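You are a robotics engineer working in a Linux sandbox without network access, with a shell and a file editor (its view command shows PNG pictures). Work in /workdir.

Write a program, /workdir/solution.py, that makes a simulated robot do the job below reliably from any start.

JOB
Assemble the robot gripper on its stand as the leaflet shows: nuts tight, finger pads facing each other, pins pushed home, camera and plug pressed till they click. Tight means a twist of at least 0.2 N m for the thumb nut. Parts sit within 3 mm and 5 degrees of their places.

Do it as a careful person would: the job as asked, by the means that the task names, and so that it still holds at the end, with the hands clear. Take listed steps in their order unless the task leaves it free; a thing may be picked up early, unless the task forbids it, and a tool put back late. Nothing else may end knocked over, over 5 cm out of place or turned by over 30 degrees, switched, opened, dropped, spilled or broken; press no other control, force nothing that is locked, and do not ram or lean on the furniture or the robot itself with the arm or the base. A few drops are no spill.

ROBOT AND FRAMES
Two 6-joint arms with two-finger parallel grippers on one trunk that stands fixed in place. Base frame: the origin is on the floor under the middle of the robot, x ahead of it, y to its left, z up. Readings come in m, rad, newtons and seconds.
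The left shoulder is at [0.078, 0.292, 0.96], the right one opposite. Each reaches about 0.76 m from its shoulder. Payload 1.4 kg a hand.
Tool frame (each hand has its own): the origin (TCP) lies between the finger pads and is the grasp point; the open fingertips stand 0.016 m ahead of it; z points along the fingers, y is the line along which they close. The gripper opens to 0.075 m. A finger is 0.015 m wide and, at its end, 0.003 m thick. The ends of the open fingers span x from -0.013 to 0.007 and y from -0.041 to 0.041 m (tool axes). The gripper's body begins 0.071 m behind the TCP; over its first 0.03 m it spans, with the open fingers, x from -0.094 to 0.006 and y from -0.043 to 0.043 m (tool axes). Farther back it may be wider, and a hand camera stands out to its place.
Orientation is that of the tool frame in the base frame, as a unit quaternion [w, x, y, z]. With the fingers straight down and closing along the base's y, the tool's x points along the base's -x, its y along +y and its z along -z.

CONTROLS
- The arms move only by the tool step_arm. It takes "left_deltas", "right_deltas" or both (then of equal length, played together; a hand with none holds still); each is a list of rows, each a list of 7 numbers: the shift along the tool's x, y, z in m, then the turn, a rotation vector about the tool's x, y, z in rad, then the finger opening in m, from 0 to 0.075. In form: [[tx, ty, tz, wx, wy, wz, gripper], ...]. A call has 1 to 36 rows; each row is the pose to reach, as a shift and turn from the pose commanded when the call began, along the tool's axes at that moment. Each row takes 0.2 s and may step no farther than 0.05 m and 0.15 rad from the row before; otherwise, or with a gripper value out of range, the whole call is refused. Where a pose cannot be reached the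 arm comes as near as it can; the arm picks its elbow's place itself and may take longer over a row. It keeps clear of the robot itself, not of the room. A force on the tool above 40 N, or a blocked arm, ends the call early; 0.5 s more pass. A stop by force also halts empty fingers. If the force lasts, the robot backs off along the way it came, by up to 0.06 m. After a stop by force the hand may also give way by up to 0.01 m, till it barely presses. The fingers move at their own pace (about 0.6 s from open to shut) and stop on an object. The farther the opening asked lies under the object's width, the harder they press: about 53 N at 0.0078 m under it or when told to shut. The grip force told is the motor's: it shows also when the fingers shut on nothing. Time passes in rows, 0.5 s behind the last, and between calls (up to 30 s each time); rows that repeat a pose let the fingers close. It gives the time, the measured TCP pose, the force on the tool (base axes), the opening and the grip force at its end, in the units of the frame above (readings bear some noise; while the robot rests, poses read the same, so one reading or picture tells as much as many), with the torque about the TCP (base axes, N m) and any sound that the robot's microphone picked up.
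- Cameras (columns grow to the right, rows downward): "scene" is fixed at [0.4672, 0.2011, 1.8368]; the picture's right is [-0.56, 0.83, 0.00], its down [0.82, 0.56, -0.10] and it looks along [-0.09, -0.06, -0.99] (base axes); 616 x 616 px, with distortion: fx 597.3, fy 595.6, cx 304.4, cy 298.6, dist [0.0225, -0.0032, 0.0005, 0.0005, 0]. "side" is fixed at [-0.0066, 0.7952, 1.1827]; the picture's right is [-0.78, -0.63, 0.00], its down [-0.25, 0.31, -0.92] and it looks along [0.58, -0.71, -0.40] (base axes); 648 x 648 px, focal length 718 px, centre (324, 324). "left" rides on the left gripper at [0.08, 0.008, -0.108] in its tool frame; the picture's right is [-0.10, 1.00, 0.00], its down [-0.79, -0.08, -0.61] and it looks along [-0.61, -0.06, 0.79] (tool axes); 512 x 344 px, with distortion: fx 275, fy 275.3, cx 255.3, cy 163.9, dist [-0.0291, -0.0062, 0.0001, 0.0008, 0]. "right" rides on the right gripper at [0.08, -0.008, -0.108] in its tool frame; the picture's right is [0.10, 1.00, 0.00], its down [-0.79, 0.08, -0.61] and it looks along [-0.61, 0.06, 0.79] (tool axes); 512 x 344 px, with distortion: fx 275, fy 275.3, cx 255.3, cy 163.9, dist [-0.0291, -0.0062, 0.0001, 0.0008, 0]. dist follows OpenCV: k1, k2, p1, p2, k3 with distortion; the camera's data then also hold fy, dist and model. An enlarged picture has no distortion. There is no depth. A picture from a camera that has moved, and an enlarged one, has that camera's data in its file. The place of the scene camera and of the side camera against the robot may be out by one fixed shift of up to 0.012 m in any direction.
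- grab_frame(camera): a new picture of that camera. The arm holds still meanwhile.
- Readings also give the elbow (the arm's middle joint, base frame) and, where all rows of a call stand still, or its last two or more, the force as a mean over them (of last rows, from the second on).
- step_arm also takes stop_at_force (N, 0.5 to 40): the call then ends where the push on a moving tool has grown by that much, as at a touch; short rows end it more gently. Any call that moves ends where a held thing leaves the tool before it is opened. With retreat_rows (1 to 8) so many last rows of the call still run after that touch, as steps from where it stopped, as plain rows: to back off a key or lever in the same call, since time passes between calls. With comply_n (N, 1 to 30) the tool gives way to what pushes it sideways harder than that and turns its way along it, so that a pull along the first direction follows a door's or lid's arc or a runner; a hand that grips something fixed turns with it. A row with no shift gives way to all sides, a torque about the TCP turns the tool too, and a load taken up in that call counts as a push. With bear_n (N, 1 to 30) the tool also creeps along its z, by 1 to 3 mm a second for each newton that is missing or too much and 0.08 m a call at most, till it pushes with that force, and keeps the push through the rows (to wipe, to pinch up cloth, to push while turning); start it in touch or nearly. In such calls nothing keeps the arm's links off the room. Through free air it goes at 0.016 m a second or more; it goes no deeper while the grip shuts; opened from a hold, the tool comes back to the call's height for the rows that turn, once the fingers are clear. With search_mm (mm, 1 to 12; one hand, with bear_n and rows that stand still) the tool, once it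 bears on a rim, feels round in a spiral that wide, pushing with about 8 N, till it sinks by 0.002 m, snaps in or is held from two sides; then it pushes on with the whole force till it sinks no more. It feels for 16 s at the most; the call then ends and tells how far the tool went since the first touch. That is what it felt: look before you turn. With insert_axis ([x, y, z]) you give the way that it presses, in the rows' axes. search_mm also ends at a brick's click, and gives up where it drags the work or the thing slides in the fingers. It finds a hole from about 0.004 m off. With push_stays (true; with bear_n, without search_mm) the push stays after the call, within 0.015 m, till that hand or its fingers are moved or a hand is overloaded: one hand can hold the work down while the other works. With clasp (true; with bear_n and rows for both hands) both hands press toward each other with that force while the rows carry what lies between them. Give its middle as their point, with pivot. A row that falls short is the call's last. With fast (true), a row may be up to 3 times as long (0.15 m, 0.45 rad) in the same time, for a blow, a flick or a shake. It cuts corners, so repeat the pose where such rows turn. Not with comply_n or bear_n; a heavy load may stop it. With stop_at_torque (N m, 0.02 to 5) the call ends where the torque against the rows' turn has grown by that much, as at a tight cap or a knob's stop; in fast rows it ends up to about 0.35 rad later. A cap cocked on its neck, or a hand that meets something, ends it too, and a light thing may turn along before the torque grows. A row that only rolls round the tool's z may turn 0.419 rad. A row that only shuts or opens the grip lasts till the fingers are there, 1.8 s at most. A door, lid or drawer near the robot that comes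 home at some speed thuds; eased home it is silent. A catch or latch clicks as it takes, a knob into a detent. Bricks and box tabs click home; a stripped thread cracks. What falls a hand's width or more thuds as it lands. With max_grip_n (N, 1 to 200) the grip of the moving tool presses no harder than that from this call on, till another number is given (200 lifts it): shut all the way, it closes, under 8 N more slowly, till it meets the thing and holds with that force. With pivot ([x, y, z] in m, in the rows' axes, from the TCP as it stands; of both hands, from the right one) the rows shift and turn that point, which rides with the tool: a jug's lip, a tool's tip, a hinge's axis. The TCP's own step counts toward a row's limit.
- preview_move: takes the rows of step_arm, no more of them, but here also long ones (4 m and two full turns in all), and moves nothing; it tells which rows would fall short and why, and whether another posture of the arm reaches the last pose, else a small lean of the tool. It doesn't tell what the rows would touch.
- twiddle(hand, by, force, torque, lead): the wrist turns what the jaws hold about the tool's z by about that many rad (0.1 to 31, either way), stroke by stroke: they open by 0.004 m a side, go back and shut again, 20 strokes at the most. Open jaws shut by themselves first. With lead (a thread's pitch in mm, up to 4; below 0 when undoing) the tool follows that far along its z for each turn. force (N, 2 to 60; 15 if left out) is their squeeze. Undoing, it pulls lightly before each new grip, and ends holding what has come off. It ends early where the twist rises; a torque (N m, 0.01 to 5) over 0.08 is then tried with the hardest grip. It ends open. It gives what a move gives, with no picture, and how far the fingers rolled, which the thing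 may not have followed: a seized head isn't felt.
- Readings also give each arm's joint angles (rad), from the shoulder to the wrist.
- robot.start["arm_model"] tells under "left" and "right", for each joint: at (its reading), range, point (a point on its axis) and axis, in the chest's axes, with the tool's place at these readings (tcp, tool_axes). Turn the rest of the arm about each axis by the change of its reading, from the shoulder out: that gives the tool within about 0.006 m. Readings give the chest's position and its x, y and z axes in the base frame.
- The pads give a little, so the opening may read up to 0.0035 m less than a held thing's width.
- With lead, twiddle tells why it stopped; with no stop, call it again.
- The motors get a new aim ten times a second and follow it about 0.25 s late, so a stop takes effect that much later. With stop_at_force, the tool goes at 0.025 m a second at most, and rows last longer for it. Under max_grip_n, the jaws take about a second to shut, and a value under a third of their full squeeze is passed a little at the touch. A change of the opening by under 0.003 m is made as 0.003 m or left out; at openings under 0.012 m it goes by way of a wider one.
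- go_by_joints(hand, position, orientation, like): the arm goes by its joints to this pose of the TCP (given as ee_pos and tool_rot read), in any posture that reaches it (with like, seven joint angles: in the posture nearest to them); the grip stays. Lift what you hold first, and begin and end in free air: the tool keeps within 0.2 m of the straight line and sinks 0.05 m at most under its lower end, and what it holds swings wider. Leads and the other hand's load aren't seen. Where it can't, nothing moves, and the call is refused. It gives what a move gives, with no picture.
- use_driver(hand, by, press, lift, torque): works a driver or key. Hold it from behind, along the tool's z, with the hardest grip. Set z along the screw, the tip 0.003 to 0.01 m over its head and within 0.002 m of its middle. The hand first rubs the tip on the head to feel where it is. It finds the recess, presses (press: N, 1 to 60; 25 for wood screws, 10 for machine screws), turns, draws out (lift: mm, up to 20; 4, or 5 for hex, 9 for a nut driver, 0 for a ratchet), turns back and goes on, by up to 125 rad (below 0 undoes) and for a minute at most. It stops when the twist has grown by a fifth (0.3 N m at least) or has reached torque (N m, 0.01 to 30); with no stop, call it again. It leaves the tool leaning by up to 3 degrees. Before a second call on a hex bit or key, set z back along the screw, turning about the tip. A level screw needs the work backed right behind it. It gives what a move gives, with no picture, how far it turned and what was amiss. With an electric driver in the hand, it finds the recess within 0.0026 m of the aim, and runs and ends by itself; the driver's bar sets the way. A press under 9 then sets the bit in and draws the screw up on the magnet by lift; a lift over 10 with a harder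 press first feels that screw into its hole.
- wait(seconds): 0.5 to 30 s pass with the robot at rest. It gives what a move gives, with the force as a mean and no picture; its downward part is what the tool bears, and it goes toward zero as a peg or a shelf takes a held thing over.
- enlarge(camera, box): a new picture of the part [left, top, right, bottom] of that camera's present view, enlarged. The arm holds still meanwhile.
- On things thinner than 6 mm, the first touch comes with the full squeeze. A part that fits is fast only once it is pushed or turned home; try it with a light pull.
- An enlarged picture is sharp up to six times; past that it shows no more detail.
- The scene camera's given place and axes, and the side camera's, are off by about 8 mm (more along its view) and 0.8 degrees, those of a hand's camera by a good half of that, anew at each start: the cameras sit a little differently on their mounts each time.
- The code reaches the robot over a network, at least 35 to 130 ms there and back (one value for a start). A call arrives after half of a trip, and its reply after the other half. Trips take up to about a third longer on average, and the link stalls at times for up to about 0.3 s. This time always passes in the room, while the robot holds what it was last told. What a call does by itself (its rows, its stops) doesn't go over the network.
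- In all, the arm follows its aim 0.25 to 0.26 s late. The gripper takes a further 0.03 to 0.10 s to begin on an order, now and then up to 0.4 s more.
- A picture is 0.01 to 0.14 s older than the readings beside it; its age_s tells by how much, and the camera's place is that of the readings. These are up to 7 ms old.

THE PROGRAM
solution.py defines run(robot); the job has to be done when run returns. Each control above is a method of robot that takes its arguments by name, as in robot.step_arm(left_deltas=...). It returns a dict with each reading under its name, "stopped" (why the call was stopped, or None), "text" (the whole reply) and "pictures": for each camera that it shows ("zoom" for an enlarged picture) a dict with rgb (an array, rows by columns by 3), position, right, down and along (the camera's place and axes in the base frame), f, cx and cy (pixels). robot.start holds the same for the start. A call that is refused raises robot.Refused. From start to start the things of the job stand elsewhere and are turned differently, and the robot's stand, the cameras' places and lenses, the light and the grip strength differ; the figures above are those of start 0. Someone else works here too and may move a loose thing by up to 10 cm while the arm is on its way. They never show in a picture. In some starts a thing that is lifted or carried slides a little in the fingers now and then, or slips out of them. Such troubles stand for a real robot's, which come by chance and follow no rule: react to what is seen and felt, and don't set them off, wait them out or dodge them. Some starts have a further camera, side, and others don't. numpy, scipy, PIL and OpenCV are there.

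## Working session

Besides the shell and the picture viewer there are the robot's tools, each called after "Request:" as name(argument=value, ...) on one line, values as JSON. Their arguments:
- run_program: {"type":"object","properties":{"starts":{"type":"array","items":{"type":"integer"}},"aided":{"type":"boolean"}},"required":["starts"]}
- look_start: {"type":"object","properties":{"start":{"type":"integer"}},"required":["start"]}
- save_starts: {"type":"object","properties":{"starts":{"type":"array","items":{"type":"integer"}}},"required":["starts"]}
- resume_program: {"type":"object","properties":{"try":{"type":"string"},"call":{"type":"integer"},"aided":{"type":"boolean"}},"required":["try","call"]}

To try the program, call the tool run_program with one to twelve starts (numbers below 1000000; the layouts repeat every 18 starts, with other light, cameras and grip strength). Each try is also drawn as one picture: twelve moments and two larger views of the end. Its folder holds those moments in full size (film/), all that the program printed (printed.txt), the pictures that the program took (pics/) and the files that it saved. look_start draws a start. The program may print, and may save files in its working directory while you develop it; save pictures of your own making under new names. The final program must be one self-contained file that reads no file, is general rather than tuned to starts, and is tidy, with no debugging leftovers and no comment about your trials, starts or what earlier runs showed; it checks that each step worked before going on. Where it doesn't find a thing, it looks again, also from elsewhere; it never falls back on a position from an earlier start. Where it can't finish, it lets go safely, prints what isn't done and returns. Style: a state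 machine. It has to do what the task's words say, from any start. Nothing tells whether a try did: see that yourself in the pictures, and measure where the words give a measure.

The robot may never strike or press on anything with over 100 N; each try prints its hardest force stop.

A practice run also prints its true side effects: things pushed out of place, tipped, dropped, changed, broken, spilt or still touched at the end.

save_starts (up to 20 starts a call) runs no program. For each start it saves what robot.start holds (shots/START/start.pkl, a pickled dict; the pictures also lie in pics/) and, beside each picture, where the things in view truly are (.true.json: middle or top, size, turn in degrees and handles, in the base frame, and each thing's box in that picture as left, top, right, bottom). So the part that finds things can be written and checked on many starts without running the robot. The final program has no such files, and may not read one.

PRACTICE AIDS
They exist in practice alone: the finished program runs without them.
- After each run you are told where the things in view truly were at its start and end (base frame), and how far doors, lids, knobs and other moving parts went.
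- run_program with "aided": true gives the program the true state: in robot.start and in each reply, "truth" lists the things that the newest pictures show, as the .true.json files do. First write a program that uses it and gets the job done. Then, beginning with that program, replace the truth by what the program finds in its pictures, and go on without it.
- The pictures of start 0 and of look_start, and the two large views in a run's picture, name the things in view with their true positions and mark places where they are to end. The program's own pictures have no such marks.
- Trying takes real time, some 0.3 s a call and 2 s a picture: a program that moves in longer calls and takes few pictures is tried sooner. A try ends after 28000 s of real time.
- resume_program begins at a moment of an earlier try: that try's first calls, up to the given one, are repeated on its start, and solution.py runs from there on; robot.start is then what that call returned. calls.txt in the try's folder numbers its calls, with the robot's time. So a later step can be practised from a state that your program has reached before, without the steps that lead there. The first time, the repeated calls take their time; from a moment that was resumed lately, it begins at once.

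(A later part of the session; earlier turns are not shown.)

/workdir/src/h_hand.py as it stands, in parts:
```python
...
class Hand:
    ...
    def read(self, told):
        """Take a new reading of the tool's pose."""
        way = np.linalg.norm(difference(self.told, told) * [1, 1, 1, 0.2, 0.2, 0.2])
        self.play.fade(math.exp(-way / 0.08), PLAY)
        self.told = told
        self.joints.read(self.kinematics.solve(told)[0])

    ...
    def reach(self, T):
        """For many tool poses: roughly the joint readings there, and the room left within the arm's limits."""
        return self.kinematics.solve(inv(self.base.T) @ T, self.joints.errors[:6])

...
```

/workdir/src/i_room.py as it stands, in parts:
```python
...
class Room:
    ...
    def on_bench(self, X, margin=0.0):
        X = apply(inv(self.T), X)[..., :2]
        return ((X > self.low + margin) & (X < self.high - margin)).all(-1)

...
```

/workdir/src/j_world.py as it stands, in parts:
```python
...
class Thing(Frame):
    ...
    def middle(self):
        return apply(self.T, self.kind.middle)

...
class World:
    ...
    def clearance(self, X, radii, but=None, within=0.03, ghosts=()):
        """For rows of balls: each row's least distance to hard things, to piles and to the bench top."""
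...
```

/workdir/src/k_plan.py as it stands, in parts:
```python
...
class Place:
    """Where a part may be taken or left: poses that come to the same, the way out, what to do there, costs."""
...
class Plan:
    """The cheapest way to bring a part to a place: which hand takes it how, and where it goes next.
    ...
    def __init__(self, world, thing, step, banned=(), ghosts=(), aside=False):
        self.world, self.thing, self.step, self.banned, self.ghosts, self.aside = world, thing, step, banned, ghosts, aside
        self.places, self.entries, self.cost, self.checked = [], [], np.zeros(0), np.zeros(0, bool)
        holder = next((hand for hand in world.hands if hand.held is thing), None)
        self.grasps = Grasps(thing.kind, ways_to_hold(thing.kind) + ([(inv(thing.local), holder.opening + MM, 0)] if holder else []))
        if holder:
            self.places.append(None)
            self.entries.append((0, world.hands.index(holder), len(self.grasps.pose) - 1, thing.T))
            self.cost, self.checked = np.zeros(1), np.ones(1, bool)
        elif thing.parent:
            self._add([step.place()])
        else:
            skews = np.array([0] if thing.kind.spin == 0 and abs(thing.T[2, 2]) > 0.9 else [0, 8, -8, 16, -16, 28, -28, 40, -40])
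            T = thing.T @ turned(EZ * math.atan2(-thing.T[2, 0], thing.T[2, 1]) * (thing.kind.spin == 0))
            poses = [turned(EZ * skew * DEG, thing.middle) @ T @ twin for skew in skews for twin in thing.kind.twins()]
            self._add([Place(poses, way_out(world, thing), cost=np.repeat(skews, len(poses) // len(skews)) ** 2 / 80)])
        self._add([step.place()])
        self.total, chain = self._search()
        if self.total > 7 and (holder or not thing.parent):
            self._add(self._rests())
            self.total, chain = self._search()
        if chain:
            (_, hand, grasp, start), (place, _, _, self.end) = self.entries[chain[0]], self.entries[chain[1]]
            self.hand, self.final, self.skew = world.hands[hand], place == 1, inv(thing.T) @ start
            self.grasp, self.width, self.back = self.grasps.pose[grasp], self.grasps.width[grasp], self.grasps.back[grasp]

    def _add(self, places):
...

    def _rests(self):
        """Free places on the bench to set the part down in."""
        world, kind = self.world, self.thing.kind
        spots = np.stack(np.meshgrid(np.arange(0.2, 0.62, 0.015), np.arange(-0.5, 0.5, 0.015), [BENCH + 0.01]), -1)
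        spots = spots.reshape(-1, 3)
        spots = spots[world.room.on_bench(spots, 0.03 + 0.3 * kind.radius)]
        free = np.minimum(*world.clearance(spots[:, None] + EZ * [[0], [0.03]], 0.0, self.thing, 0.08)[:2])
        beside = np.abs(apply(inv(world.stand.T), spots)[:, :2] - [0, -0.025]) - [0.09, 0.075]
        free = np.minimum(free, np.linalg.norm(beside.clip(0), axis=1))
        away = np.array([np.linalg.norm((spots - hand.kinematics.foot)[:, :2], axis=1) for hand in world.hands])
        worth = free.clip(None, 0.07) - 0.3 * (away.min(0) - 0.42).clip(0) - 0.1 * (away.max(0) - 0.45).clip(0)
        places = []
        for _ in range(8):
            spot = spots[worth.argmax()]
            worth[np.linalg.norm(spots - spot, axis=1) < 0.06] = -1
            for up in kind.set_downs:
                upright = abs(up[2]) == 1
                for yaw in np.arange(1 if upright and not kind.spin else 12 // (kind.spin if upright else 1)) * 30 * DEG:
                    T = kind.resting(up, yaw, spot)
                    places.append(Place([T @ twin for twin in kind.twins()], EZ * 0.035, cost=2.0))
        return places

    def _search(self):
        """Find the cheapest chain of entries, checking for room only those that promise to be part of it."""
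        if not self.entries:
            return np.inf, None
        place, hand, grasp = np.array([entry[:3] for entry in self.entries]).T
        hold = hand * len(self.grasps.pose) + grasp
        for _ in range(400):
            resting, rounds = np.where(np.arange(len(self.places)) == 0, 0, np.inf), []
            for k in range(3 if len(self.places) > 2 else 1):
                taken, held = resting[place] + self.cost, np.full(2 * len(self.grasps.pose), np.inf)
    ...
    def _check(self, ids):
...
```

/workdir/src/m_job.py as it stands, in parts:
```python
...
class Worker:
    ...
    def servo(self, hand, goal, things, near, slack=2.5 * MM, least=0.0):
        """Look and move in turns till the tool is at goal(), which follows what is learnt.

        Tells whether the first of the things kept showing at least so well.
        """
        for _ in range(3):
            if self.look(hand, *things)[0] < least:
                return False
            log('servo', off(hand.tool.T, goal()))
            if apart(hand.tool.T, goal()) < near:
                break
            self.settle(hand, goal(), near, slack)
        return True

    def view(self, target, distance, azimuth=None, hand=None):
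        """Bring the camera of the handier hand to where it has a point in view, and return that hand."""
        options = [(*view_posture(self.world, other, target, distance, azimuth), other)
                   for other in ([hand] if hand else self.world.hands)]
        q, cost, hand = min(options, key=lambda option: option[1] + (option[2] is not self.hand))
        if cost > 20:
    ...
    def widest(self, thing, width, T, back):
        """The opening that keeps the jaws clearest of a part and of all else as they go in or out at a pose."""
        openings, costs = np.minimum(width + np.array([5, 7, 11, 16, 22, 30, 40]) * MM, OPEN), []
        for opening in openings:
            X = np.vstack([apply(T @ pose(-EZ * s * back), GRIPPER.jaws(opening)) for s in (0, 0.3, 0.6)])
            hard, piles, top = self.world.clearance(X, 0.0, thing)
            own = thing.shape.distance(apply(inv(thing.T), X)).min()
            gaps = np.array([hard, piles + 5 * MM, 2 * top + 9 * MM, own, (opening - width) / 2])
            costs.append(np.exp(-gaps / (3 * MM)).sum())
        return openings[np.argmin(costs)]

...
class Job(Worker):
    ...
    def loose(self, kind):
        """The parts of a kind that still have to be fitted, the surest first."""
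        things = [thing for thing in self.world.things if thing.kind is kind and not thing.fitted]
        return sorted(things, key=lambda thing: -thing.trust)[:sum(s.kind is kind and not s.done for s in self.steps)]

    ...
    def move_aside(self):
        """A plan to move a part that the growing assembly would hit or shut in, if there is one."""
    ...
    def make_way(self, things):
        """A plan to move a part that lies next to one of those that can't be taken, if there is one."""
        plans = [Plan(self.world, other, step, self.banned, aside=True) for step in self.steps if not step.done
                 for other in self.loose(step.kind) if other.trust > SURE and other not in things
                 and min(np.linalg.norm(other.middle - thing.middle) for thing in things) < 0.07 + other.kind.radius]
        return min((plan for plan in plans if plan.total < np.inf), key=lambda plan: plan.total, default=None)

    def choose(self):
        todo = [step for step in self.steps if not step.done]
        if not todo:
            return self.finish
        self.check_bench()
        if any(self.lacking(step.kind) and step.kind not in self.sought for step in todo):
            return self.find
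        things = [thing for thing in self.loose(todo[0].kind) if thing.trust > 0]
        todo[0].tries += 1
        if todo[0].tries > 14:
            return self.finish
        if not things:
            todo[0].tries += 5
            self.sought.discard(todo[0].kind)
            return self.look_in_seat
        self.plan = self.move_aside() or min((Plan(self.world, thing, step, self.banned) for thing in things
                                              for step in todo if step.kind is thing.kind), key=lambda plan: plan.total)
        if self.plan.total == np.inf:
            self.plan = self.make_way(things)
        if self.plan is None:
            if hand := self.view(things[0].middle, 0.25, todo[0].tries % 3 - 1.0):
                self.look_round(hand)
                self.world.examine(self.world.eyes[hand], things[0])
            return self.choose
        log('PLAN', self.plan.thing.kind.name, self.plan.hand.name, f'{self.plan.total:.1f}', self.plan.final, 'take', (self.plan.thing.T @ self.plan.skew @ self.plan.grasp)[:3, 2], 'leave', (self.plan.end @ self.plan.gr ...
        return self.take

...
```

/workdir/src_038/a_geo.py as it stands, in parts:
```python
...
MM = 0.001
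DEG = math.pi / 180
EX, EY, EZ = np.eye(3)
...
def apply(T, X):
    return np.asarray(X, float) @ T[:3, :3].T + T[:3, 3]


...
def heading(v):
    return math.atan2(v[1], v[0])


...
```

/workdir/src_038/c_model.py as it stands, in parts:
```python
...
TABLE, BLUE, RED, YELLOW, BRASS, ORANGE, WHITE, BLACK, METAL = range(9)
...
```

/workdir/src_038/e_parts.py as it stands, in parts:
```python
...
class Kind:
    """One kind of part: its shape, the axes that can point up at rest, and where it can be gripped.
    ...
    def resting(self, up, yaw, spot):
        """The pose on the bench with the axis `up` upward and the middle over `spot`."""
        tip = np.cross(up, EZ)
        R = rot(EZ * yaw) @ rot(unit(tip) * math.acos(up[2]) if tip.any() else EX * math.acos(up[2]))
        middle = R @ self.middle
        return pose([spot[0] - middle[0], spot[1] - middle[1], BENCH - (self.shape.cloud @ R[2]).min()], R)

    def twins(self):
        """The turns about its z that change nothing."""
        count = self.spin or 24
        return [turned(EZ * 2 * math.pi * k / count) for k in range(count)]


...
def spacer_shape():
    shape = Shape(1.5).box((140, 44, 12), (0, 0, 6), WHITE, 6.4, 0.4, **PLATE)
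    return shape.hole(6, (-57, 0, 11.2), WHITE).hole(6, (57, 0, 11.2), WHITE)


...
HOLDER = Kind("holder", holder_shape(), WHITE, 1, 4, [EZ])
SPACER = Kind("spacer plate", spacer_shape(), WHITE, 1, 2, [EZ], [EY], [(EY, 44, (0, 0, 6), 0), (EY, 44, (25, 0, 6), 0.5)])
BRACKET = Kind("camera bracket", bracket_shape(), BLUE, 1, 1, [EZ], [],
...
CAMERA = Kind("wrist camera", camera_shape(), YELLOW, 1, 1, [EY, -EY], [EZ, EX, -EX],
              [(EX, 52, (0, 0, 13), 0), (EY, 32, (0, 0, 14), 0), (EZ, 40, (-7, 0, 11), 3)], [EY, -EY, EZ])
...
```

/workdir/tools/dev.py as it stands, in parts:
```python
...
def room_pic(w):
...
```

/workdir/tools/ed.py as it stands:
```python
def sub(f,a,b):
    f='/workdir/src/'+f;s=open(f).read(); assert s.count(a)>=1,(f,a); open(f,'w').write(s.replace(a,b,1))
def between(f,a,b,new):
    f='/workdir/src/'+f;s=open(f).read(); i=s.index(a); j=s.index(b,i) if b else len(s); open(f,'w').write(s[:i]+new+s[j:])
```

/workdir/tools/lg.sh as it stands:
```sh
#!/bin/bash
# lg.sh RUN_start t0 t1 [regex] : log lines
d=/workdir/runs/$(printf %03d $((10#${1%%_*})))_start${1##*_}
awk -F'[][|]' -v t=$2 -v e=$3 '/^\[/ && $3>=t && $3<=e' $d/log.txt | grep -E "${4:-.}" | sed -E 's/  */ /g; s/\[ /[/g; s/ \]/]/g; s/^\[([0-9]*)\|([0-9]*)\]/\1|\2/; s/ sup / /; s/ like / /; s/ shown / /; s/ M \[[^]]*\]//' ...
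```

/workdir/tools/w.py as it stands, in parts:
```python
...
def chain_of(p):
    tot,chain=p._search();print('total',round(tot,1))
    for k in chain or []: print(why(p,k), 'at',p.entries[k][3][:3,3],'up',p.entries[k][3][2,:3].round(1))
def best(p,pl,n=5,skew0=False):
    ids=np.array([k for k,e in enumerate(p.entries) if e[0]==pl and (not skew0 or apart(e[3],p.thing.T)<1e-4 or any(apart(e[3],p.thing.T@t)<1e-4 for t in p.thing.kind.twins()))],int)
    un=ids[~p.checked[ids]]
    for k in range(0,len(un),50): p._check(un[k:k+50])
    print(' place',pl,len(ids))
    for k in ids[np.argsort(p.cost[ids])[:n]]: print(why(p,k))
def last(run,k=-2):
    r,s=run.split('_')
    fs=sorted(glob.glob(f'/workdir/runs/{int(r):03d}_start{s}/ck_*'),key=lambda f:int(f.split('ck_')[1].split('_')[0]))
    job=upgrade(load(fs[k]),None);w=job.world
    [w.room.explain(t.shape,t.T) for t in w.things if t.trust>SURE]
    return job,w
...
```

View /workdir/v/a.png

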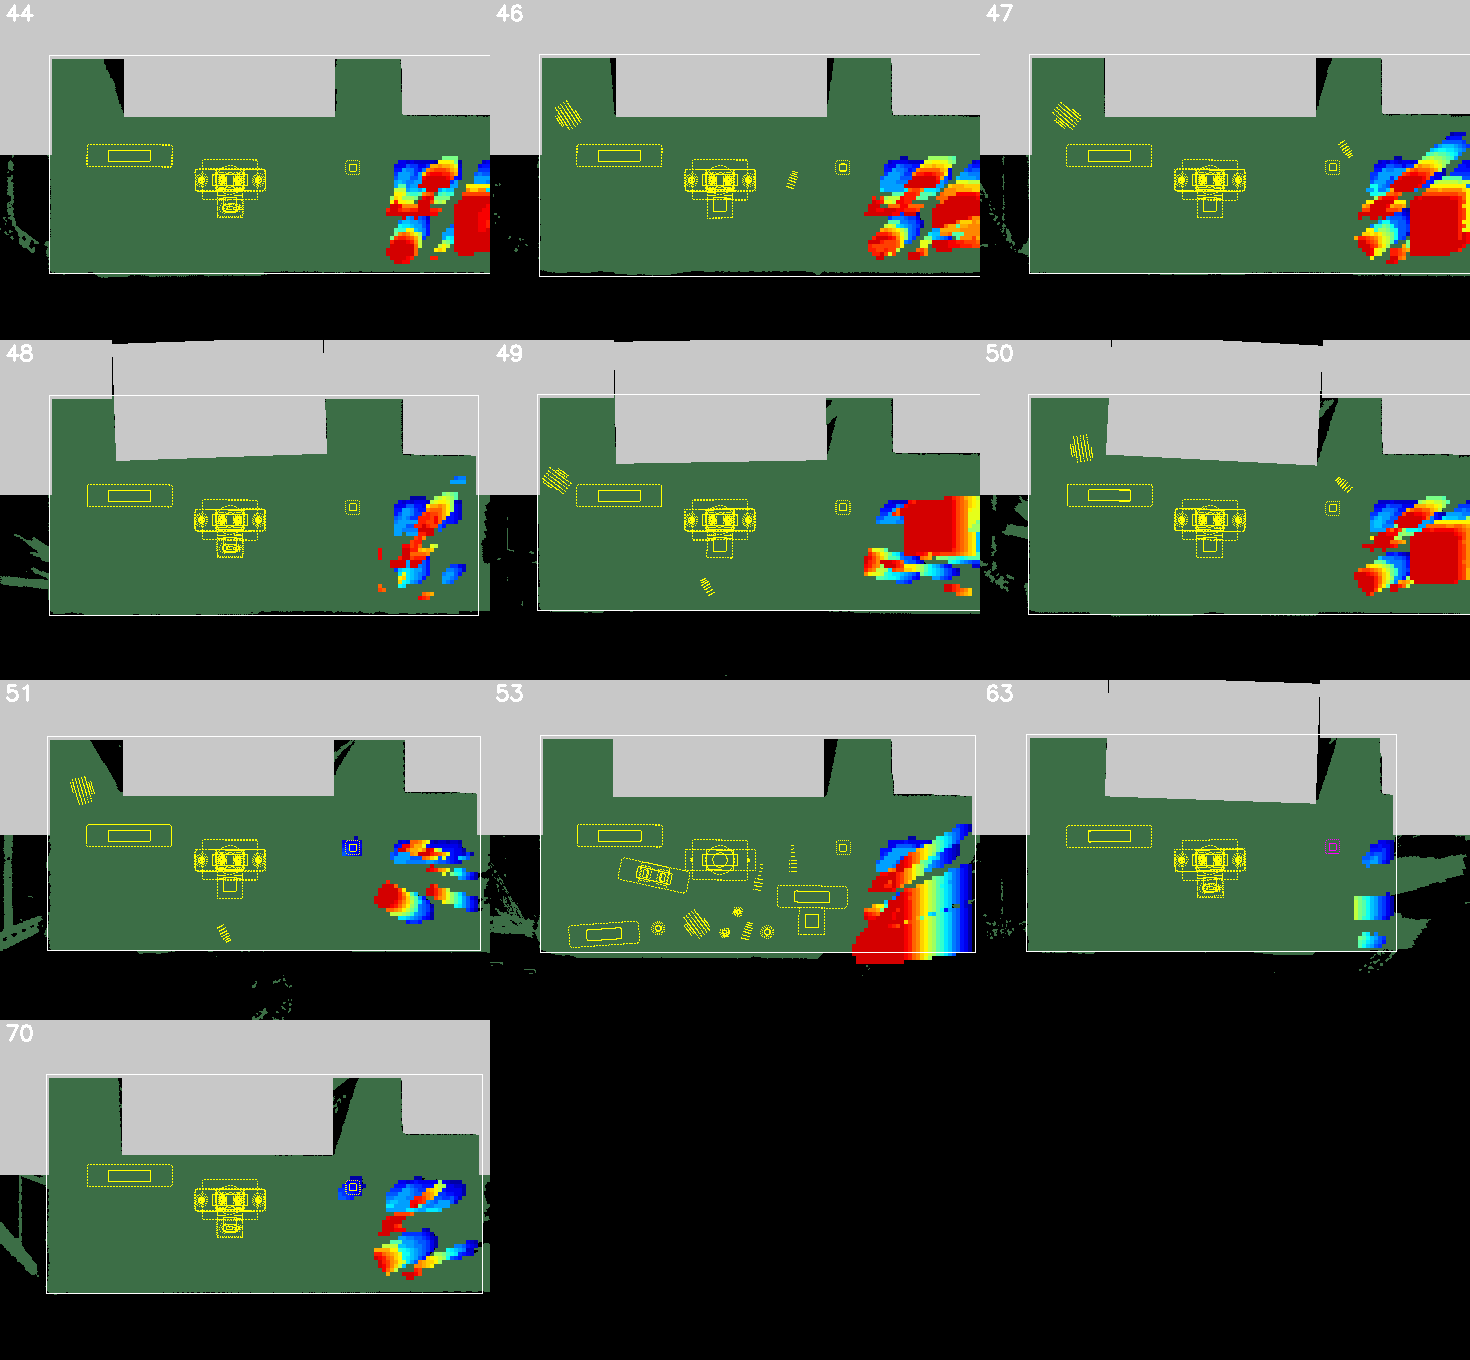

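```bash
cd /workdir && cat > /tmp/e4.py <<'E'
exec(open('/workdir/tools/ed.py').read())
sub('k_plan.py','''        if self.total > 7 and (holder or not thing.parent):
            self._add(self._rests())
            self.total, chain = self._search()
''','''        for places in self._rests() if self.total > 7 and (holder or not thing.parent) else ():
            self._add(places)
            self.total, chain = self._search()
            if self.total < 25:
                break
''')
between('k_plan.py','        places = []\n        for _ in range(8):','    def _search','''        for _ in range(3):
            places, fresh = [], worth.copy()
            for _ in range(8):
                spot = spots[fresh.argmax()]
                fresh[np.linalg.norm(spots - spot, axis=1) < 0.06] = -1
                worth[np.linalg.norm(spots - spot, axis=1) < 0.035] = -1
                for up in kind.set_downs:
                    upright = abs(up[2]) == 1
                    for yaw in np.arange(1 if upright and not kind.spin else 12 // (kind.spin if upright else 1)) * 30 * DEG:
                        T = kind.resting(up, yaw, spot)
                        places.append(Place([T @ twin for twin in kind.twins()], EZ * 0.035, cost=2.0))
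            yield places

''')
sub('k_plan.py','"""Free places on the bench to set the part down in."""','"""Free places on the bench to set the part down in, in batches from the best on."""')
sub('m_job.py','''        self.plan = self.move_aside() or min((Plan(self.world, thing, step, self.banned) for thing in things
                                              for step in todo if step.kind is thing.kind), key=lambda plan: plan.total)
        if self.plan.total == np.inf:
            self.plan = self.make_way(things)
''','''        self.plan = min((Plan(self.world, thing, step, self.banned) for thing in things
                         for step in todo if step.kind is thing.kind), key=lambda plan: plan.total)
        if self.plan.total == np.inf:
            self.plan = self.make_way(things)
        elif self.plan.final:
            self.plan = self.move_aside() or self.plan
''')
sub('m_job.py','gaps = np.array([hard, piles + 5 * MM, 2 * top + 9 * MM,','gaps = np.array([hard, piles + 5 * MM, 2 * top + 4 * MM,')
E
python3 /tmp/e4.py; export OMP_NUM_THREADS=1; cat > /tmp/p.py <<'E'
exec(open('/workdir/tools/w.py').read())
for k in (0,-2):
    job,w=last('38_53',k)
    t=time.time();p=Plan(w,job.loose(SPACER)[0],job.steps[1]);print(time.time()-t,len(p.places));chain_of(p)
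for s in (46,47,49,50,51):
    job,w=last(f'38_{s}')
    t=time.time();p=Plan(w,job.loose(CAMERA)[0],job.steps[10]);print(s,time.time()-t,len(p.places));chain_of(p)
E
python3 /tmp/p.py
```

```text
4.62094783782959 146
total inf
4.002650260925293 146
total inf
46 2.3032619953155518 290
total 13.8
   pl0 left cost 1.8 g 3.0 z [ 0.65  0.41 -0.64] room 0.38 hard 8.0 room pile 148.0 top 3.3 at [0.608 0.306 0.736] up [ 0.  1. -0.]
   pl84 left cost 3.8 g 3.0 z [ 0.38 -0.66 -0.64] room 0.31 hard 19.1 room pile 148.0 top 3.8 at [0.404 0.165 0.736] up [0. 1. 0.]
   pl84 left cost 2.3 g 0.0 z [ 0.66  0.38 -0.64] room 0.25 hard 32.7 camera bracket pile 148.0 top 3.8 at [0.404 0.165 0.736] up [0. 1. 0.]
   pl109 left cost 2.4 g 0.0 z [-0.32 -0.56 -0.77] room 0.37 hard 9.8 room pile 148.0 top 1.3 at [0.395 0.16  0.729] up [0. 0. 1.]
   pl109 right cost 2.3 g 0.3 z [ 0.25  0.43 -0.87] room 0.24 hard 48.4 gripper body pile 148.0 top 13.1 at [0.395 0.16  0.729] up [0. 0. 1.]
   pl1 right cost 1.2 g 0.3 z [ 0.5  -0.   -0.87] room 0.44 hard 5.6 padded finger pile 148.0 top 68.0 at [ 0.427 -0.008  0.784] up [-0. -0.  1.]
47 1.9448468685150146 290
total 15.4
   pl0 left cost 3.1 g 3.0 z [ 0.48  0.43 -0.77] room 0.10 hard 16.0 room pile 148.0 top 4.7 at [0.672 0.449 0.736] up [ 0.  1. -0.]
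   pl47 left cost 3.7 g 3.0 z [-0.   -0.64 -0.77] room 0.38 hard 42.1 camera bracket pile 101.9 top 4.8 at [ 0.421 -0.005  0.736] up [0. 1. 0.]
   pl47 left cost 2.3 g 0.0 z [ 0.77 -0.   -0.64] room 0.27 hard 37.5 camera bracket pile 82.0 top 3.8 at [ 0.421 -0.005  0.736] up [0. 1. 0.]
   pl140 left cost 2.4 g 0.0 z [ 0.    0.64 -0.77] room 0.32 hard 12.9 camera bracket pile 148.0 top 1.3 at [0.41  0.31  0.729] up [0. 0. 1.]
   pl140 left cost 2.4 g 0.0 z [-0.   -0.5  -0.87] room 0.15 hard 36.2 room pile 148.0 top 10.5 at [0.41  0.31  0.729] up [0. 0. 1.]
   pl1 left cost 1.6 g 0.0 z [ 0.5  -0.   -0.87] room 0.55 hard 4.1 camera bracket pile 148.0 top 65.6 at [0.496 0.153 0.784] up [-0. -0.  1.]
49 2.257972240447998 290
total 14.3
   pl0 left cost 2.2 g 3.3 z [ 0.46  0.62 -0.63] room 0.30 hard 6.3 room pile 148.0 top 4.3 at [0.571 0.38  0.736] up [-0.  1.  0.]
   pl189 left cost 3.9 g 3.3 z [ 0.66  0.38 -0.64] room 0.28 hard 44.0 camera bracket pile 148.0 top 5.8 at [0.415 0.211 0.736] up [0. 1. 0.]
   pl189 left cost 2.3 g 0.0 z [ 0.38 -0.66 -0.64] room 0.27 hard 36.8 room pile 148.0 top 3.8 at [0.415 0.211 0.736] up [0. 1. 0.]
   pl181 left cost 2.4 g 0.0 z [-0.32 -0.56 -0.77] room 0.39 hard 18.6 room pile 148.0 top 1.3 at [0.35  0.22  0.729] up [0. 0. 1.]
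   pl181 left cost 2.1 g 0.0 z [ 0.25  0.43 -0.87] room 0.40 hard 61.3 link plug pile 148.0 top 10.5 at [0.35  0.22  0.729] up [0. 0. 1.]
   pl1 left cost 1.4 g 0.0 z [ 0.5  -0.   -0.86] room 0.50 hard 4.1 camera bracket pile 148.0 top 65.6 at [0.427 0.061 0.784] up [0. 0. 1.]
50 1.45438551902771 290
total 13.7
   pl0 left cost 1.8 g 3.0 z [ 0.76  0.11 -0.64] room 0.58 hard 8.2 room pile 148.0 top 2.6 at [0.608 0.325 0.736] up [ 0.  1. -0.]
   pl48 left cost 3.8 g 3.0 z [ 0.38 -0.66 -0.64] room 0.40 hard 34.8 gripper body pile 84.4 top 3.8 at [ 0.389 -0.105  0.736] up [0. 1. 0.]
   pl48 right cost 2.3 g 0.0 z [ 0.66  0.38 -0.64] room 0.37 hard 16.4 holder pile 24.3 top 3.8 at [ 0.389 -0.105  0.736] up [0. 1. 0.]
   pl63 right cost 2.4 g 0.0 z [ 0.32 -0.56 -0.77] room 0.34 hard 24.1 camera bracket pile 107.0 top 1.3 at [ 0.38  -0.11   0.729] up [0. 0. 1.]
   pl63 right cost 2.1 g 0.0 z [-0.25  0.43 -0.87] room 0.27 hard 102.8 holder pile 15.6 top 10.5 at [ 0.38  -0.11   0.729] up [0. 0. 1.]
   pl1 right cost 1.3 g 0.0 z [ 0.5  -0.01 -0.87] room 0.38 hard 4.1 camera bracket pile 148.0 top 65.6 at [0.405 0.061 0.784] up [ 0. -0.  1.]
51 1.5877370834350586 290
total 13.5
   pl0 left cost 1.7 g 3.0 z [ 0.62  0.18 -0.76] room 0.46 hard 11.0 room pile 148.0 top 3.1 at [0.628 0.237 0.737] up [-0.  1. -0.]
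   pl9 left cost 3.7 g 3.0 z [ 0.56  0.32 -0.77] room 0.31 hard 12.7 camera bracket pile 148.0 top 2.5 at [0.355 0.106 0.736] up [0. 1. 0.]
   pl9 left cost 2.3 g 0.0 z [ 0.38 -0.66 -0.64] room 0.25 hard 24.2 room pile 148.0 top 3.8 at [0.355 0.106 0.736] up [0. 1. 0.]
   pl37 left cost 2.4 g 0.0 z [-0.32 -0.56 -0.77] room 0.34 hard 10.4 room pile 148.0 top 1.3 at [0.35  0.115 0.729] up [0. 0. 1.]
   pl37 left cost 2.1 g 0.0 z [ 0.25  0.43 -0.87] room 0.24 hard 72.1 link plug pile 148.0 top 10.5 at [0.35  0.115 0.729] up [0. 0. 1.]
   pl1 left cost 1.3 g 0.0 z [ 0.5  -0.   -0.87] room 0.38 hard 4.1 camera bracket pile 148.0 top 65.6 at [ 0.428 -0.046  0.784] up [-0.  0.  1.]
```

```bash
cd /workdir && export OMP_NUM_THREADS=1; cat > /tmp/p.py <<'E'
exec(open('/workdir/tools/w.py').read())
job,w=last('38_53',0)
p=Plan(w,job.loose(SPACER)[0],job.steps[1])
print([(t.kind.name,t.middle.round(2)) for t in w.things])
best(p,0,4);best(p,1,4)
E=np.array([e[:3] for e in p.entries])
for h in (0,1):
    print('hand',h,'take',(p.cost[(E[:,0]==0)&(E[:,1]==h)]<30).sum(),'fit',(p.cost[(E[:,0]==1)&(E[:,1]==h)]<30).sum())
seen=[]
for k,pl in enumerate(p.places[2:],2):
    m=apply(pl.poses[0],SPACER.middle).round(3)
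    ids=np.flatnonzero(E[:,0]==k)
    if len(ids):
        i=ids[np.argsort(p.cost[ids])[:30]];i=i[~p.checked[i]]
        if len(i): p._check(i)
    c=[p.cost[ids[(E[ids,1]==h)&p.checked[ids]]].min(initial=9999) for h in (0,1)]
    if not seen or (seen[-1][0]!=m).any(): seen.append([m,[]])
    seen[-1][1].append(tuple(int(min(x,99)) for x in c))
for s in seen: print(s)
cv2.imwrite('v/a.png',cv2.resize(room_pic(w)[:,130:620],None,fx=2,fy=2)[...,::-1])
E
python3 /tmp/p.py
```

```text
[('stand', array([ 0.49, -0.13,  0.76])), ('camera bracket', array([ 0.29, -0.19,  0.73])), ('gripper body', array([ 0.56, -0.01,  0.75])), ('spacer plate', array([0.54, 0.14, 0.73])), ('tray', array([ 0.66, -0.02,  0.73])), ('wrist camera', array([ 0.43, -0.  ,  0.74])), ('lock pin', array([ 0.39, -0.23,  0.73])), ('lock pin', array([ 0.41, -0.16,  0.73])), ('thumb nut', array([0.48, 0.06, 0.73])), ('thumb nut', array([ 0.6 , -0.13,  0.73])), ('holder', array([ 0.33, -0.32,  0.73])), ('padded finger', array([0.62, 0.08, 0.75])), ('padded finger', array([ 0.39, -0.08,  0.75])), ('link plug', array([ 0.47, -0.23,  0.73]))]
 place 0 282
   pl0 left cost 0.6 g 1.1 z [ 0.12  0.13 -0.98] room 0.24 hard 21.7 thumb nut pile 148.0 top 1.5
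   pl0 left cost 0.6 g 1.1 z [ 0.12  0.13 -0.98] room 0.24 hard 21.7 thumb nut pile 148.0 top 1.5
   pl0 left cost 0.7 g 1.1 z [ 0.01 -0.   -1.  ] room 0.18 hard 33.0 room pile 148.0 top 2.3
   pl0 left cost 0.7 g 1.1 z [ 0.01 -0.   -1.  ] room 0.18 hard 33.0 room pile 148.0 top 2.3
 place 1 125
   pl1 right cost 0.7 g 0.0 z [ 0.12  0.13 -0.98] room 0.28 hard 3.6 stand pile 148.0 top 34.0
   pl1 right cost 0.7 g 0.0 z [ 0.12  0.13 -0.98] room 0.28 hard 3.6 stand pile 148.0 top 34.0
   pl1 right cost 0.7 g 0.0 z [ 0.12  0.13 -0.98] room 0.28 hard 3.6 stand pile 148.0 top 37.0
   pl1 right cost 0.7 g 0.0 z [ 0.12  0.13 -0.98] room 0.28 hard 3.6 stand pile 148.0 top 37.0
hand 0 take 173 fit 0
hand 1 take 0 fit 113
[array([ 0.38 , -0.41 ,  0.726]), [(99, 12), (99, 99), (99, 99), (99, 4), (99, 3), (99, 3)]]
[array([ 0.32 , -0.11 ,  0.726]), [(99, 99), (99, 99), (99, 99), (99, 99), (99, 99), (99, 99)]]
[array([ 0.2  , -0.245,  0.726]), [(99, 99), (99, 99), (99, 99), (99, 99), (99, 99), (99, 99)]]
[array([ 0.425, -0.305,  0.726]), [(99, 99), (99, 99), (99, 99), (99, 99), (99, 99), (99, 99)]]
[array([ 0.425, -0.455,  0.726]), [(99, 99), (99, 99), (99, 99), (99, 99), (99, 99), (99, 99)]]
[array([ 0.245, -0.305,  0.726]), [(99, 99), (99, 99), (99, 99), (99, 99), (99, 29), (99, 99)]]
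[array([0.545, 0.115, 0.726]), [(99, 99), (6, 99), (4, 99), (99, 99), (99, 99), (99, 99)]]
[array([ 0.365, -0.275,  0.726]), [(99, 99), (99, 99), (99, 99), (99, 99), (99, 99), (99, 99)]]
[array([ 0.335, -0.41 ,  0.726]), [(99, 23), (99, 3), (99, 3), (99, 99), (99, 99), (99, 14)]]
[array([ 0.35 , -0.08 ,  0.726]), [(99, 99), (99, 99), (99, 99), (99, 99), (99, 99), (99, 99)]]
[array([ 0.38 , -0.365,  0.726]), [(99, 99), (99, 99), (99, 2), (99, 17), (99, 99), (99, 99)]]
[array([ 0.23 , -0.215,  0.726]), [(99, 99), (99, 99), (99, 99), (99, 99), (99, 99), (99, 99)]]
[array([ 0.395, -0.035,  0.726]), [(99, 99), (99, 99), (99, 99), (99, 99), (99, 99), (99, 99)]]
[array([ 0.32 , -0.275,  0.726]), [(99, 99), (99, 99), (99, 99), (99, 99), (99, 99), (99, 99)]]
[array([0.575, 0.145, 0.726]), [(99, 99), (2, 99), (3, 99), (99, 99), (99, 99), (99, 99)]]
[array([ 0.455, -0.275,  0.726]), [(99, 99), (99, 99), (99, 99), (99, 99), (99, 99), (99, 99)]]
[array([ 0.305, -0.44 ,  0.726]), [(99, 61), (99, 4), (99, 3), (99, 99), (99, 99), (99, 99)]]
[array([ 0.29 , -0.305,  0.726]), [(99, 99), (99, 99), (99, 99), (99, 99), (99, 99), (99, 99)]]
[array([ 0.26 , -0.485,  0.726]), [(99, 99), (99, 99), (99, 19), (99, 99), (99, 99), (99, 99)]]
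[array([ 0.395, -0.2  ,  0.726]), [(99, 99), (99, 99), (99, 99), (99, 99), (99, 99), (99, 99)]]
[array([ 0.425, -0.41 ,  0.726]), [(99, 99), (99, 99), (99, 99), (99, 99), (99, 99), (99, 99)]]
[array([ 0.305, -0.155,  0.726]), [(99, 99), (99, 99), (99, 99), (99, 99), (99, 99), (99, 99)]]
[array([ 0.305, -0.365,  0.726]), [(99, 99), (99, 99), (99, 99), (99, 99), (99, 4), (99, 10)]]
[array([ 0.38 , -0.32 ,  0.726]), [(99, 99), (99, 99), (99, 99), (99, 99), (99, 99), (99, 99)]]
```

View /workdir/v/a.png

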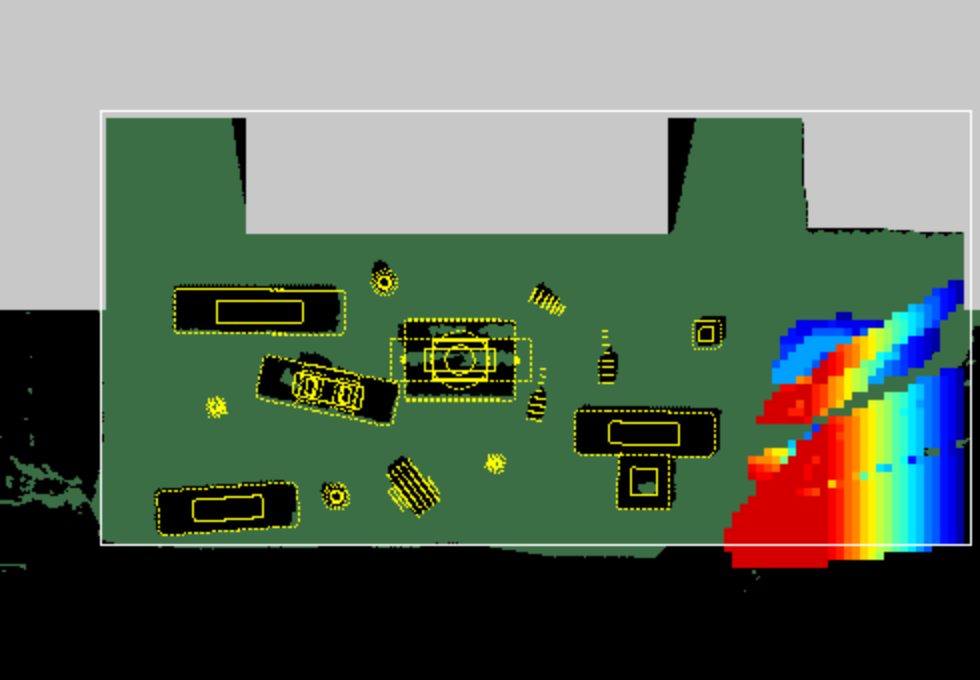

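```bash
cd /workdir && cat > /tmp/e5.py <<'E'
exec(open('/workdir/tools/ed.py').read())
between('k_plan.py','    def _rests(self):','    def _search','''    def _rests(self):
        """Free places on the bench to set the part down in, in batches that lie ever more within both hands' reach."""
        world, kind, room = self.world, self.thing.kind, self.world.room
        cells = room.cells[::5, ::5]
        spots = apply(room.T, cells).reshape(-1, 3)
        free = np.minimum(*world.clearance(spots[:, None] + EZ * [[0.01], [0.04]], 0.0, self.thing, 0.08)[:2])
        beside = np.abs(cells.reshape(-1, 3)[:, :2] - [0, -0.025]) - [0.09, 0.075]
        free = np.minimum(free, np.linalg.norm(beside.clip(0), axis=1) + 0.01) - ~room.on_bench(spots, 0.008)
        near, far = np.sort([np.linalg.norm((spots - hand.kinematics.foot)[:, :2], axis=1) for hand in world.hands], 0)
        options = []
        for up in kind.set_downs:
            upright = abs(up[2]) == 1
            for k in range(1 if upright and not kind.spin else 12 // (kind.spin if upright else 1)):
                yaw = heading(room.T[:3, 0]) + k * 30 * DEG
                X = apply(kind.resting(up, yaw, (0, 0)), kind.shape.cloud) @ room.T[:3, :2]
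                footprint = np.zeros((21, 21), np.uint8)
                footprint[tuple(np.round(X.T / (5 * room.CELL) + 10).astype(int))] = 1
                fit = cv2.erode(free.reshape(cells.shape[:2]), footprint).ravel()
                options.append((up, yaw, fit.clip(None, 0.05) - 0.3 * (np.abs(near - 0.35) - 0.07).clip(0) - (fit < 0.005)))
        for weight in (0.1, 0.4, 1.0):
            places = []
            for up, yaw, worth in options:
                left = worth - weight * (far - 0.45).clip(0)
                for _ in range(7):
                    if worth[best := left.argmax()] > -0.5:
                        T, way = kind.resting(up, yaw, spots[best]), np.linalg.norm(spots - spots[best], axis=1)
                        places.append(Place([T @ twin for twin in kind.twins()], EZ * 0.035, cost=2.0))
                        left[way < 0.06] = worth[way < 0.015] = -1
            yield places

''')
sub('e_parts.py','''SPACER = Kind("spacer plate", spacer_shape(), WHITE, 1, 2, [EZ], [EY], [(EY, 44, (0, 0, 6), 0), (EY, 44, (25, 0, 6), 0.5)])''','''SPACER = Kind("spacer plate", spacer_shape(), WHITE, 1, 2, [EZ], [EY], [(EY, 44, (x, 0, 6), x / 40) for x in (0, 25, 47)])''')
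E
python3 /tmp/e5.py; export OMP_NUM_THREADS=1; cat tools/plans.py; python3 tools/plans.py 038_start53 038_start63 038_start47
```

```text
import sys; sys.path.insert(0,'/workdir/tools')
def log(*a): pass
exec(open('/workdir/tools/dev.py').read())
src=open('/workdir/src/z_dev.py').read();exec(src[src.index('def upgrade'):src.index('def run(')])
for run in sys.argv[1:]:
    run,_,k=run.partition('@')
    fs=sorted(glob.glob(f'/workdir/runs/{run}/ck_*'),key=lambda f:int(f.split('ck_')[1].split('_')[0]))
    job=upgrade(load(fs[int(k or 0)]),None);w=job.world;out=[]
    [w.room.explain(t.shape,t.T) for t in w.things if t.trust>SURE]
    todo=[s for s in job.steps if not s.done]
    for i,step in enumerate(todo):
        if i and todo[i-1].kind is step.kind: continue
        for t in job.loose(step.kind):
            t0=time.time();p=Plan(w,t,step,(),[Ghost(b.kind,b.goal()) for b in todo[:i]])
            out.append(f"{t.kind.name.split()[-1][:4]} {p.total:.0f}"+('' if p.total==np.inf else f"{p.hand.name[0]}{'' if p.final else '~'}{'w33' if t.kind is PLUG and p.width>.03 else ''}")+(f"({time.time()-t0:.0f}s)" if time.time()-t0>4 else ''))
    print(run,'; '.join(out),flush=True)
038_start53 plat 8l~; brac 2r; body 1l; nut inf(5s); nut 16l~(6s); fing 1r; fing 1l; pin 2r; pin 7r; came 10r~; plug 10r~
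038_start63 plat 8l~; brac 2r; body 1l; nut inf(7s); nut 11r(5s); fing 5r; fing 3r; pin 4r; pin 2r; came 14l~; plug 10r~(7s)
038_start47 plat 2l; brac 3l; body 0l; nut 8r~(6s); nut 4l(5s); fing 0l; fing 6l~; pin 3l; pin 8l; came 18l~; plug 17r~w33
```

```bash
cd /workdir && W=170 tools/lg.sh 38_47 1605 1760 'STATE|PLAN|fit#|examine|servo|at ' | awk 'NR<75'
```

```text
937|1605 fit#470 scene holder9 0.70 0.55 207 sur 0 z5.9 d [0. 0. -0. 0. 0. -0.] sd 0.4 0.3
937|1605 fit#471 scene plug10 0.67 0.86 109 sur 0 z5.9 d [0. -0. 0. -0. 0. -0.] sd 0.4 0.6
937|1605 PLAN lock pin left 3.7 True take [0.756 0.082 -0.649] leave [0.766 0.002 -0.643] [0.567 0.135 0.841]
937|1605 STATE take
940|1609 fit#472 left jaws 0.76 0.00 258 sur 0 z1.7 d [-0. 0. 0. -0. -0. -0.] sd 0.1 0.1
941|1610 fit#473 left holder9 0.61 0.56 207 sur 1 z5.3 d [0.3 0.1 0.4 0. -0.1 0.] sd 0.8 0.3
942|1610 fit#474 left plug10 0.68 0.84 112 sur 1 z5.8 d [-0.1 -0.1 -0.1 0.2 -0.1 0.] sd 0.5 0.7
943|1611 examine lock pin 0.71 sur 2 0.77 [-0.2 0.5 1.3 0.3 -0.1 0.3]
943|1611 fit#475 left pin6 0.71 1.00 103 sur 2 z4.6 d [-0.1 -0.2 0.2 0. 0. 0.1] sd 0.5 0.4
945|1612 fit#476 left pin6 0.43 0.98 89 sur 2 z5.8 d [0.5 -0.4 0.3 -0.1 0.1 0.] sd 0.8 0.4
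945|1612 servo [1.2 -2.2 -0.9 0.3 0.2 -0.1]
948|1614 fit#477 left pin6 0.44 0.92 86 sur 2 z5.8 d [0.2 0.6 0.1 -0. -0. 0.1] sd 0.6 0.4
948|1614 servo [-1.6 0.7 -0.6 0. 0.2 -0.1]
950|1616 fit#478 left pin6 0.26 1.00 86 sur 6 z5.8 d [-0.1 -0.6 0.3 -0. 0. -0.1] sd 0.7 0.4
950|1616 servo [0.8 0.4 3.3 -0.1 0.1 0.1]
952|1617 fit#479 left pin6 0.26 0.96 86 sur 1 z5.8 d [-0.3 -0.6 0.2 -0.1 0.1 -0.1] sd 0.7 0.4
952|1617 servo [0.3 0.5 -0. -0.1 0.1 0.1]
954|1621 STATE carry
955|1621 examine lock pin 0.41 sur 0 0.60 [0.1 -5.7 -1.1 -6.3 -0. 0.]
955|1621 fit#480 left pin6 0.65 0.96 30 sur 0 z3.7 d [-0. -0. -0.2 -0.1 0. 0.] sd 2.7 1.4
955|1622 STATE bring
957|1632 examine lock pin 0.67 sur 0 None
957|1632 fit#481 left pin6 0.68 0.97 30 sur 0 z3.7 d [-0. -0.1 -0. -0.2 -0. -0.1] sd 2.1 1.3
958|1634 fit#482 left pin7 0.62 1.00 52 sur 1 z5.9 d [-0.3 -0.2 0.2 0.1 -0. 0.1] sd 1.0 0.7
959|1635 fit#483 left finger11 0.87 1.00 57 sur 1 z3.1 d [0.2 -0.2 0. -0. 0. -0.] sd 0.7 0.4
959|1635 fit#484 left finger12 0.68 1.00 38 sur 0 z3.1 d [0.1 0. -0. -0. -0. -0.] sd 0.6 0.4
960|1637 fit#485 left nut13 0.40 0.68 187 sur 1 z5.5 d [-0.1 0.3 0.1 0.1 0. 0.] sd 0.6 0.7
961|1638 fit#486 left nut8 0.34 0.54 188 sur 1 z5.2 d [-0.1 0. 0.2 0. 0.1 0.] sd 0.5 0.7
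962|1639 fit#487 left body2 0.68 0.71 516 sur 1 z2.3 d [-0.1 -0.3 0.1 -0. 0. 0.] sd 0.5 0.2
963|1640 fit#488 left bracket1 0.58 1.00 408 sur 1 z2.4 d [-0. 0.1 0.1 0. -0. 0.1] sd 0.3 0.2
963|1640 fit#489 left plate3 0.50 0.83 93 sur 0 z2.4 d [-0.1 -0.1 0. -0. 0.1 0.] sd 0.3 0.3
963|1640 fit#490 left stand0 0.67 0.63 165 sur 1 z2.4 d [-0.1 0. -0.1 0. 0. 0.1] sd 0.3 0.1
963|1640 STATE enter
965|1645 examine lock pin 0.69 sur 0 None
965|1645 fit#491 left pin6 0.69 0.99 30 sur 0 z3.8 d [0. -0.1 -0.1 -0.2 -0. -0.] sd 1.9 1.3
966|1647 fit#492 left pin7 0.45 1.00 52 sur 4 z5.9 d [0.4 -0.1 -0.1 0. 0.1 0.] sd 0.6 0.7
967|1649 fit#493 left finger11 0.86 1.00 79 sur 2 z3.0 d [-0.3 0.1 -0.1 0. -0. 0.] sd 0.4 0.4
968|1651 fit#494 left nut13 0.39 0.58 188 sur 1 z5.3 d [0.1 -0.1 0.2 0. -0.1 -0.] sd 0.4 0.7
969|1651 fit#495 left nut8 0.30 0.55 188 sur 2 z5.0 d [0.2 0.3 0. 0. -0. -0.] sd 0.4 0.7
970|1653 fit#496 left body2 0.65 0.72 509 sur 1 z2.2 d [0.2 -0.2 0. -0. -0.1 -0.] sd 0.3 0.1
971|1654 fit#497 left bracket1 0.53 0.99 372 sur 2 z2.2 d [0.1 0.2 0.1 0. -0. 0.] sd 0.3 0.1
971|1654 fit#498 left plate3 0.51 0.80 93 sur 0 z2.2 d [0. -0. -0. -0. 0. -0.] sd 0.3 0.3
971|1654 fit#499 left stand0 0.70 0.46 141 sur 0 z2.2 d [-0. -0.1 -0.1 -0. 0. 0.] sd 0.3 0.1
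972|1656 fit#500 left pin6 0.73 1.00 30 sur 0 z5.4 d [0. -0.1 0. -0.1 0. -0.] sd 1.7 1.2
972|1656 fit#501 left body2 0.67 0.72 509 sur 0 z2.2 d [0. -0.1 0. -0. -0. -0.] sd 0.2 0.1
972|1656 servo [-0.9 -2.5 0.1 0.3 -0.2 -0.2]
975|1661 fit#502 left pin6 0.70 1.00 30 sur 0 z5.6 d [0. -0. 0.1 -0. 0. -0.] sd 1.5 1.1
976|1662 fit#503 left body2 0.66 0.72 514 sur 6 z2.2 d [-0.7 0.3 0.6 0. -0.1 0.] sd 0.4 0.1
976|1662 servo [0.8 0.1 -0.3 -0.2 0.3 -0.2]
979|1672 at peck [0. 0.] [1.204 -0.948] [1. -0.3 28.7 -0.1 -0.1 0.1]
983|1685 at peck [-0.25 0.25] [-0.508 -0.946] [-0.6 -0.7 28.4 -0.2 0.2 -0.]
987|1691 at peck [0. 0.75] [0.054 -0.949] [-0.2 -0.4 28.7 -0.2 0.2 -0.]
990|1697 at peck [0. 1.] [0.407 -0.94] [0.7 -0.5 28.7 -0.2 -0.1 -0.1]
994|1703 at peck [-0.25 1.] [-0.36 -0.551] [-1.4 0.5 28.5 -0.2 0.1 -0.1]
998|1708 at peck [0. 1.25] [-1.145 -1.314] [-1.3 -0.4 28.6 -0.2 0. -0.3]
1002|1713 at peck [0. 1.25] [-0.389 -0.024] [-0. 1.2 28.4 0.1 0.1 0.]
1005|1717 examine lock pin 0.64 sur 0 None
1006|1718 fit#504 left pin6 0.69 1.00 30 sur 0 z5.7 d [0. 0. 0. -0.1 0. -0.] sd 1.6 1.2
1007|1718 fit#505 left pin7 0.57 1.00 52 sur 1 z5.9 d [0.6 -0.1 -0. 0. -0.1 0.1] sd 0.9 0.7
1008|1719 fit#506 left finger11 0.87 1.00 57 sur 0 z3.0 d [-0.1 0.1 0. -0. 0. 0.] sd 0.6 0.4
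1008|1719 fit#507 left finger12 0.63 1.00 38 sur 0 z3.0 d [0.1 0.1 -0. -0. -0. -0.] sd 0.5 0.4
1009|1720 fit#508 left nut13 0.38 0.52 175 sur 0 z5.3 d [0. -0. 0.1 0. -0.1 -0.] sd 0.5 0.7
1010|1720 fit#509 left nut8 0.34 0.53 188 sur 0 z5.0 d [0. 0.1 -0. 0. -0. -0.] sd 0.5 0.7
1011|1721 fit#510 left body2 0.69 0.75 514 sur 1 z2.2 d [0.1 -0.5 0. -0.1 -0. 0.] sd 0.4 0.2
1012|1721 fit#511 left bracket1 0.54 0.99 374 sur 1 z2.2 d [0. 0.2 0.1 0. -0. 0.] sd 0.3 0.2
1012|1721 fit#512 left plate3 0.49 0.77 92 sur 0 z2.2 d [-0. -0.1 -0. -0. 0. -0.] sd 0.3 0.3
1012|1721 fit#513 left stand0 0.69 0.48 146 sur 1 z2.2 d [-0.1 -0. -0.1 -0. 0. 0.] sd 0.3 0.1
1013|1722 fit#514 left pin6 0.66 0.98 30 sur 0 z5.7 d [-0. -0. 0. -0.1 0. -0.] sd 1.4 1.1
1013|1722 fit#515 left body2 0.67 0.75 514 sur 0 z2.2 d [0. -0.1 0. -0. -0. -0.] sd 0.2 0.1
1013|1722 servo [-2. 0.2 1. 0. -0.3 -0.2]
1015|1723 fit#516 left pin6 0.76 1.00 30 sur 0 z5.8 d [0. -0. 0. -0. -0. -0.] sd 1.3 1.1
1016|1724 fit#517 left body2 0.66 0.68 513 sur 1 z2.2 d [-0.1 0. 0.1 -0. -0. 0.] sd 0.3 0.1
1016|1724 servo [0.4 1.1 0. -0.3 -0.1 0.]
1020|1730 at peck [0. 0.] [0.253 -0.73] [-0. -0.6 28.5 -0.2 -0. -0.1]
```

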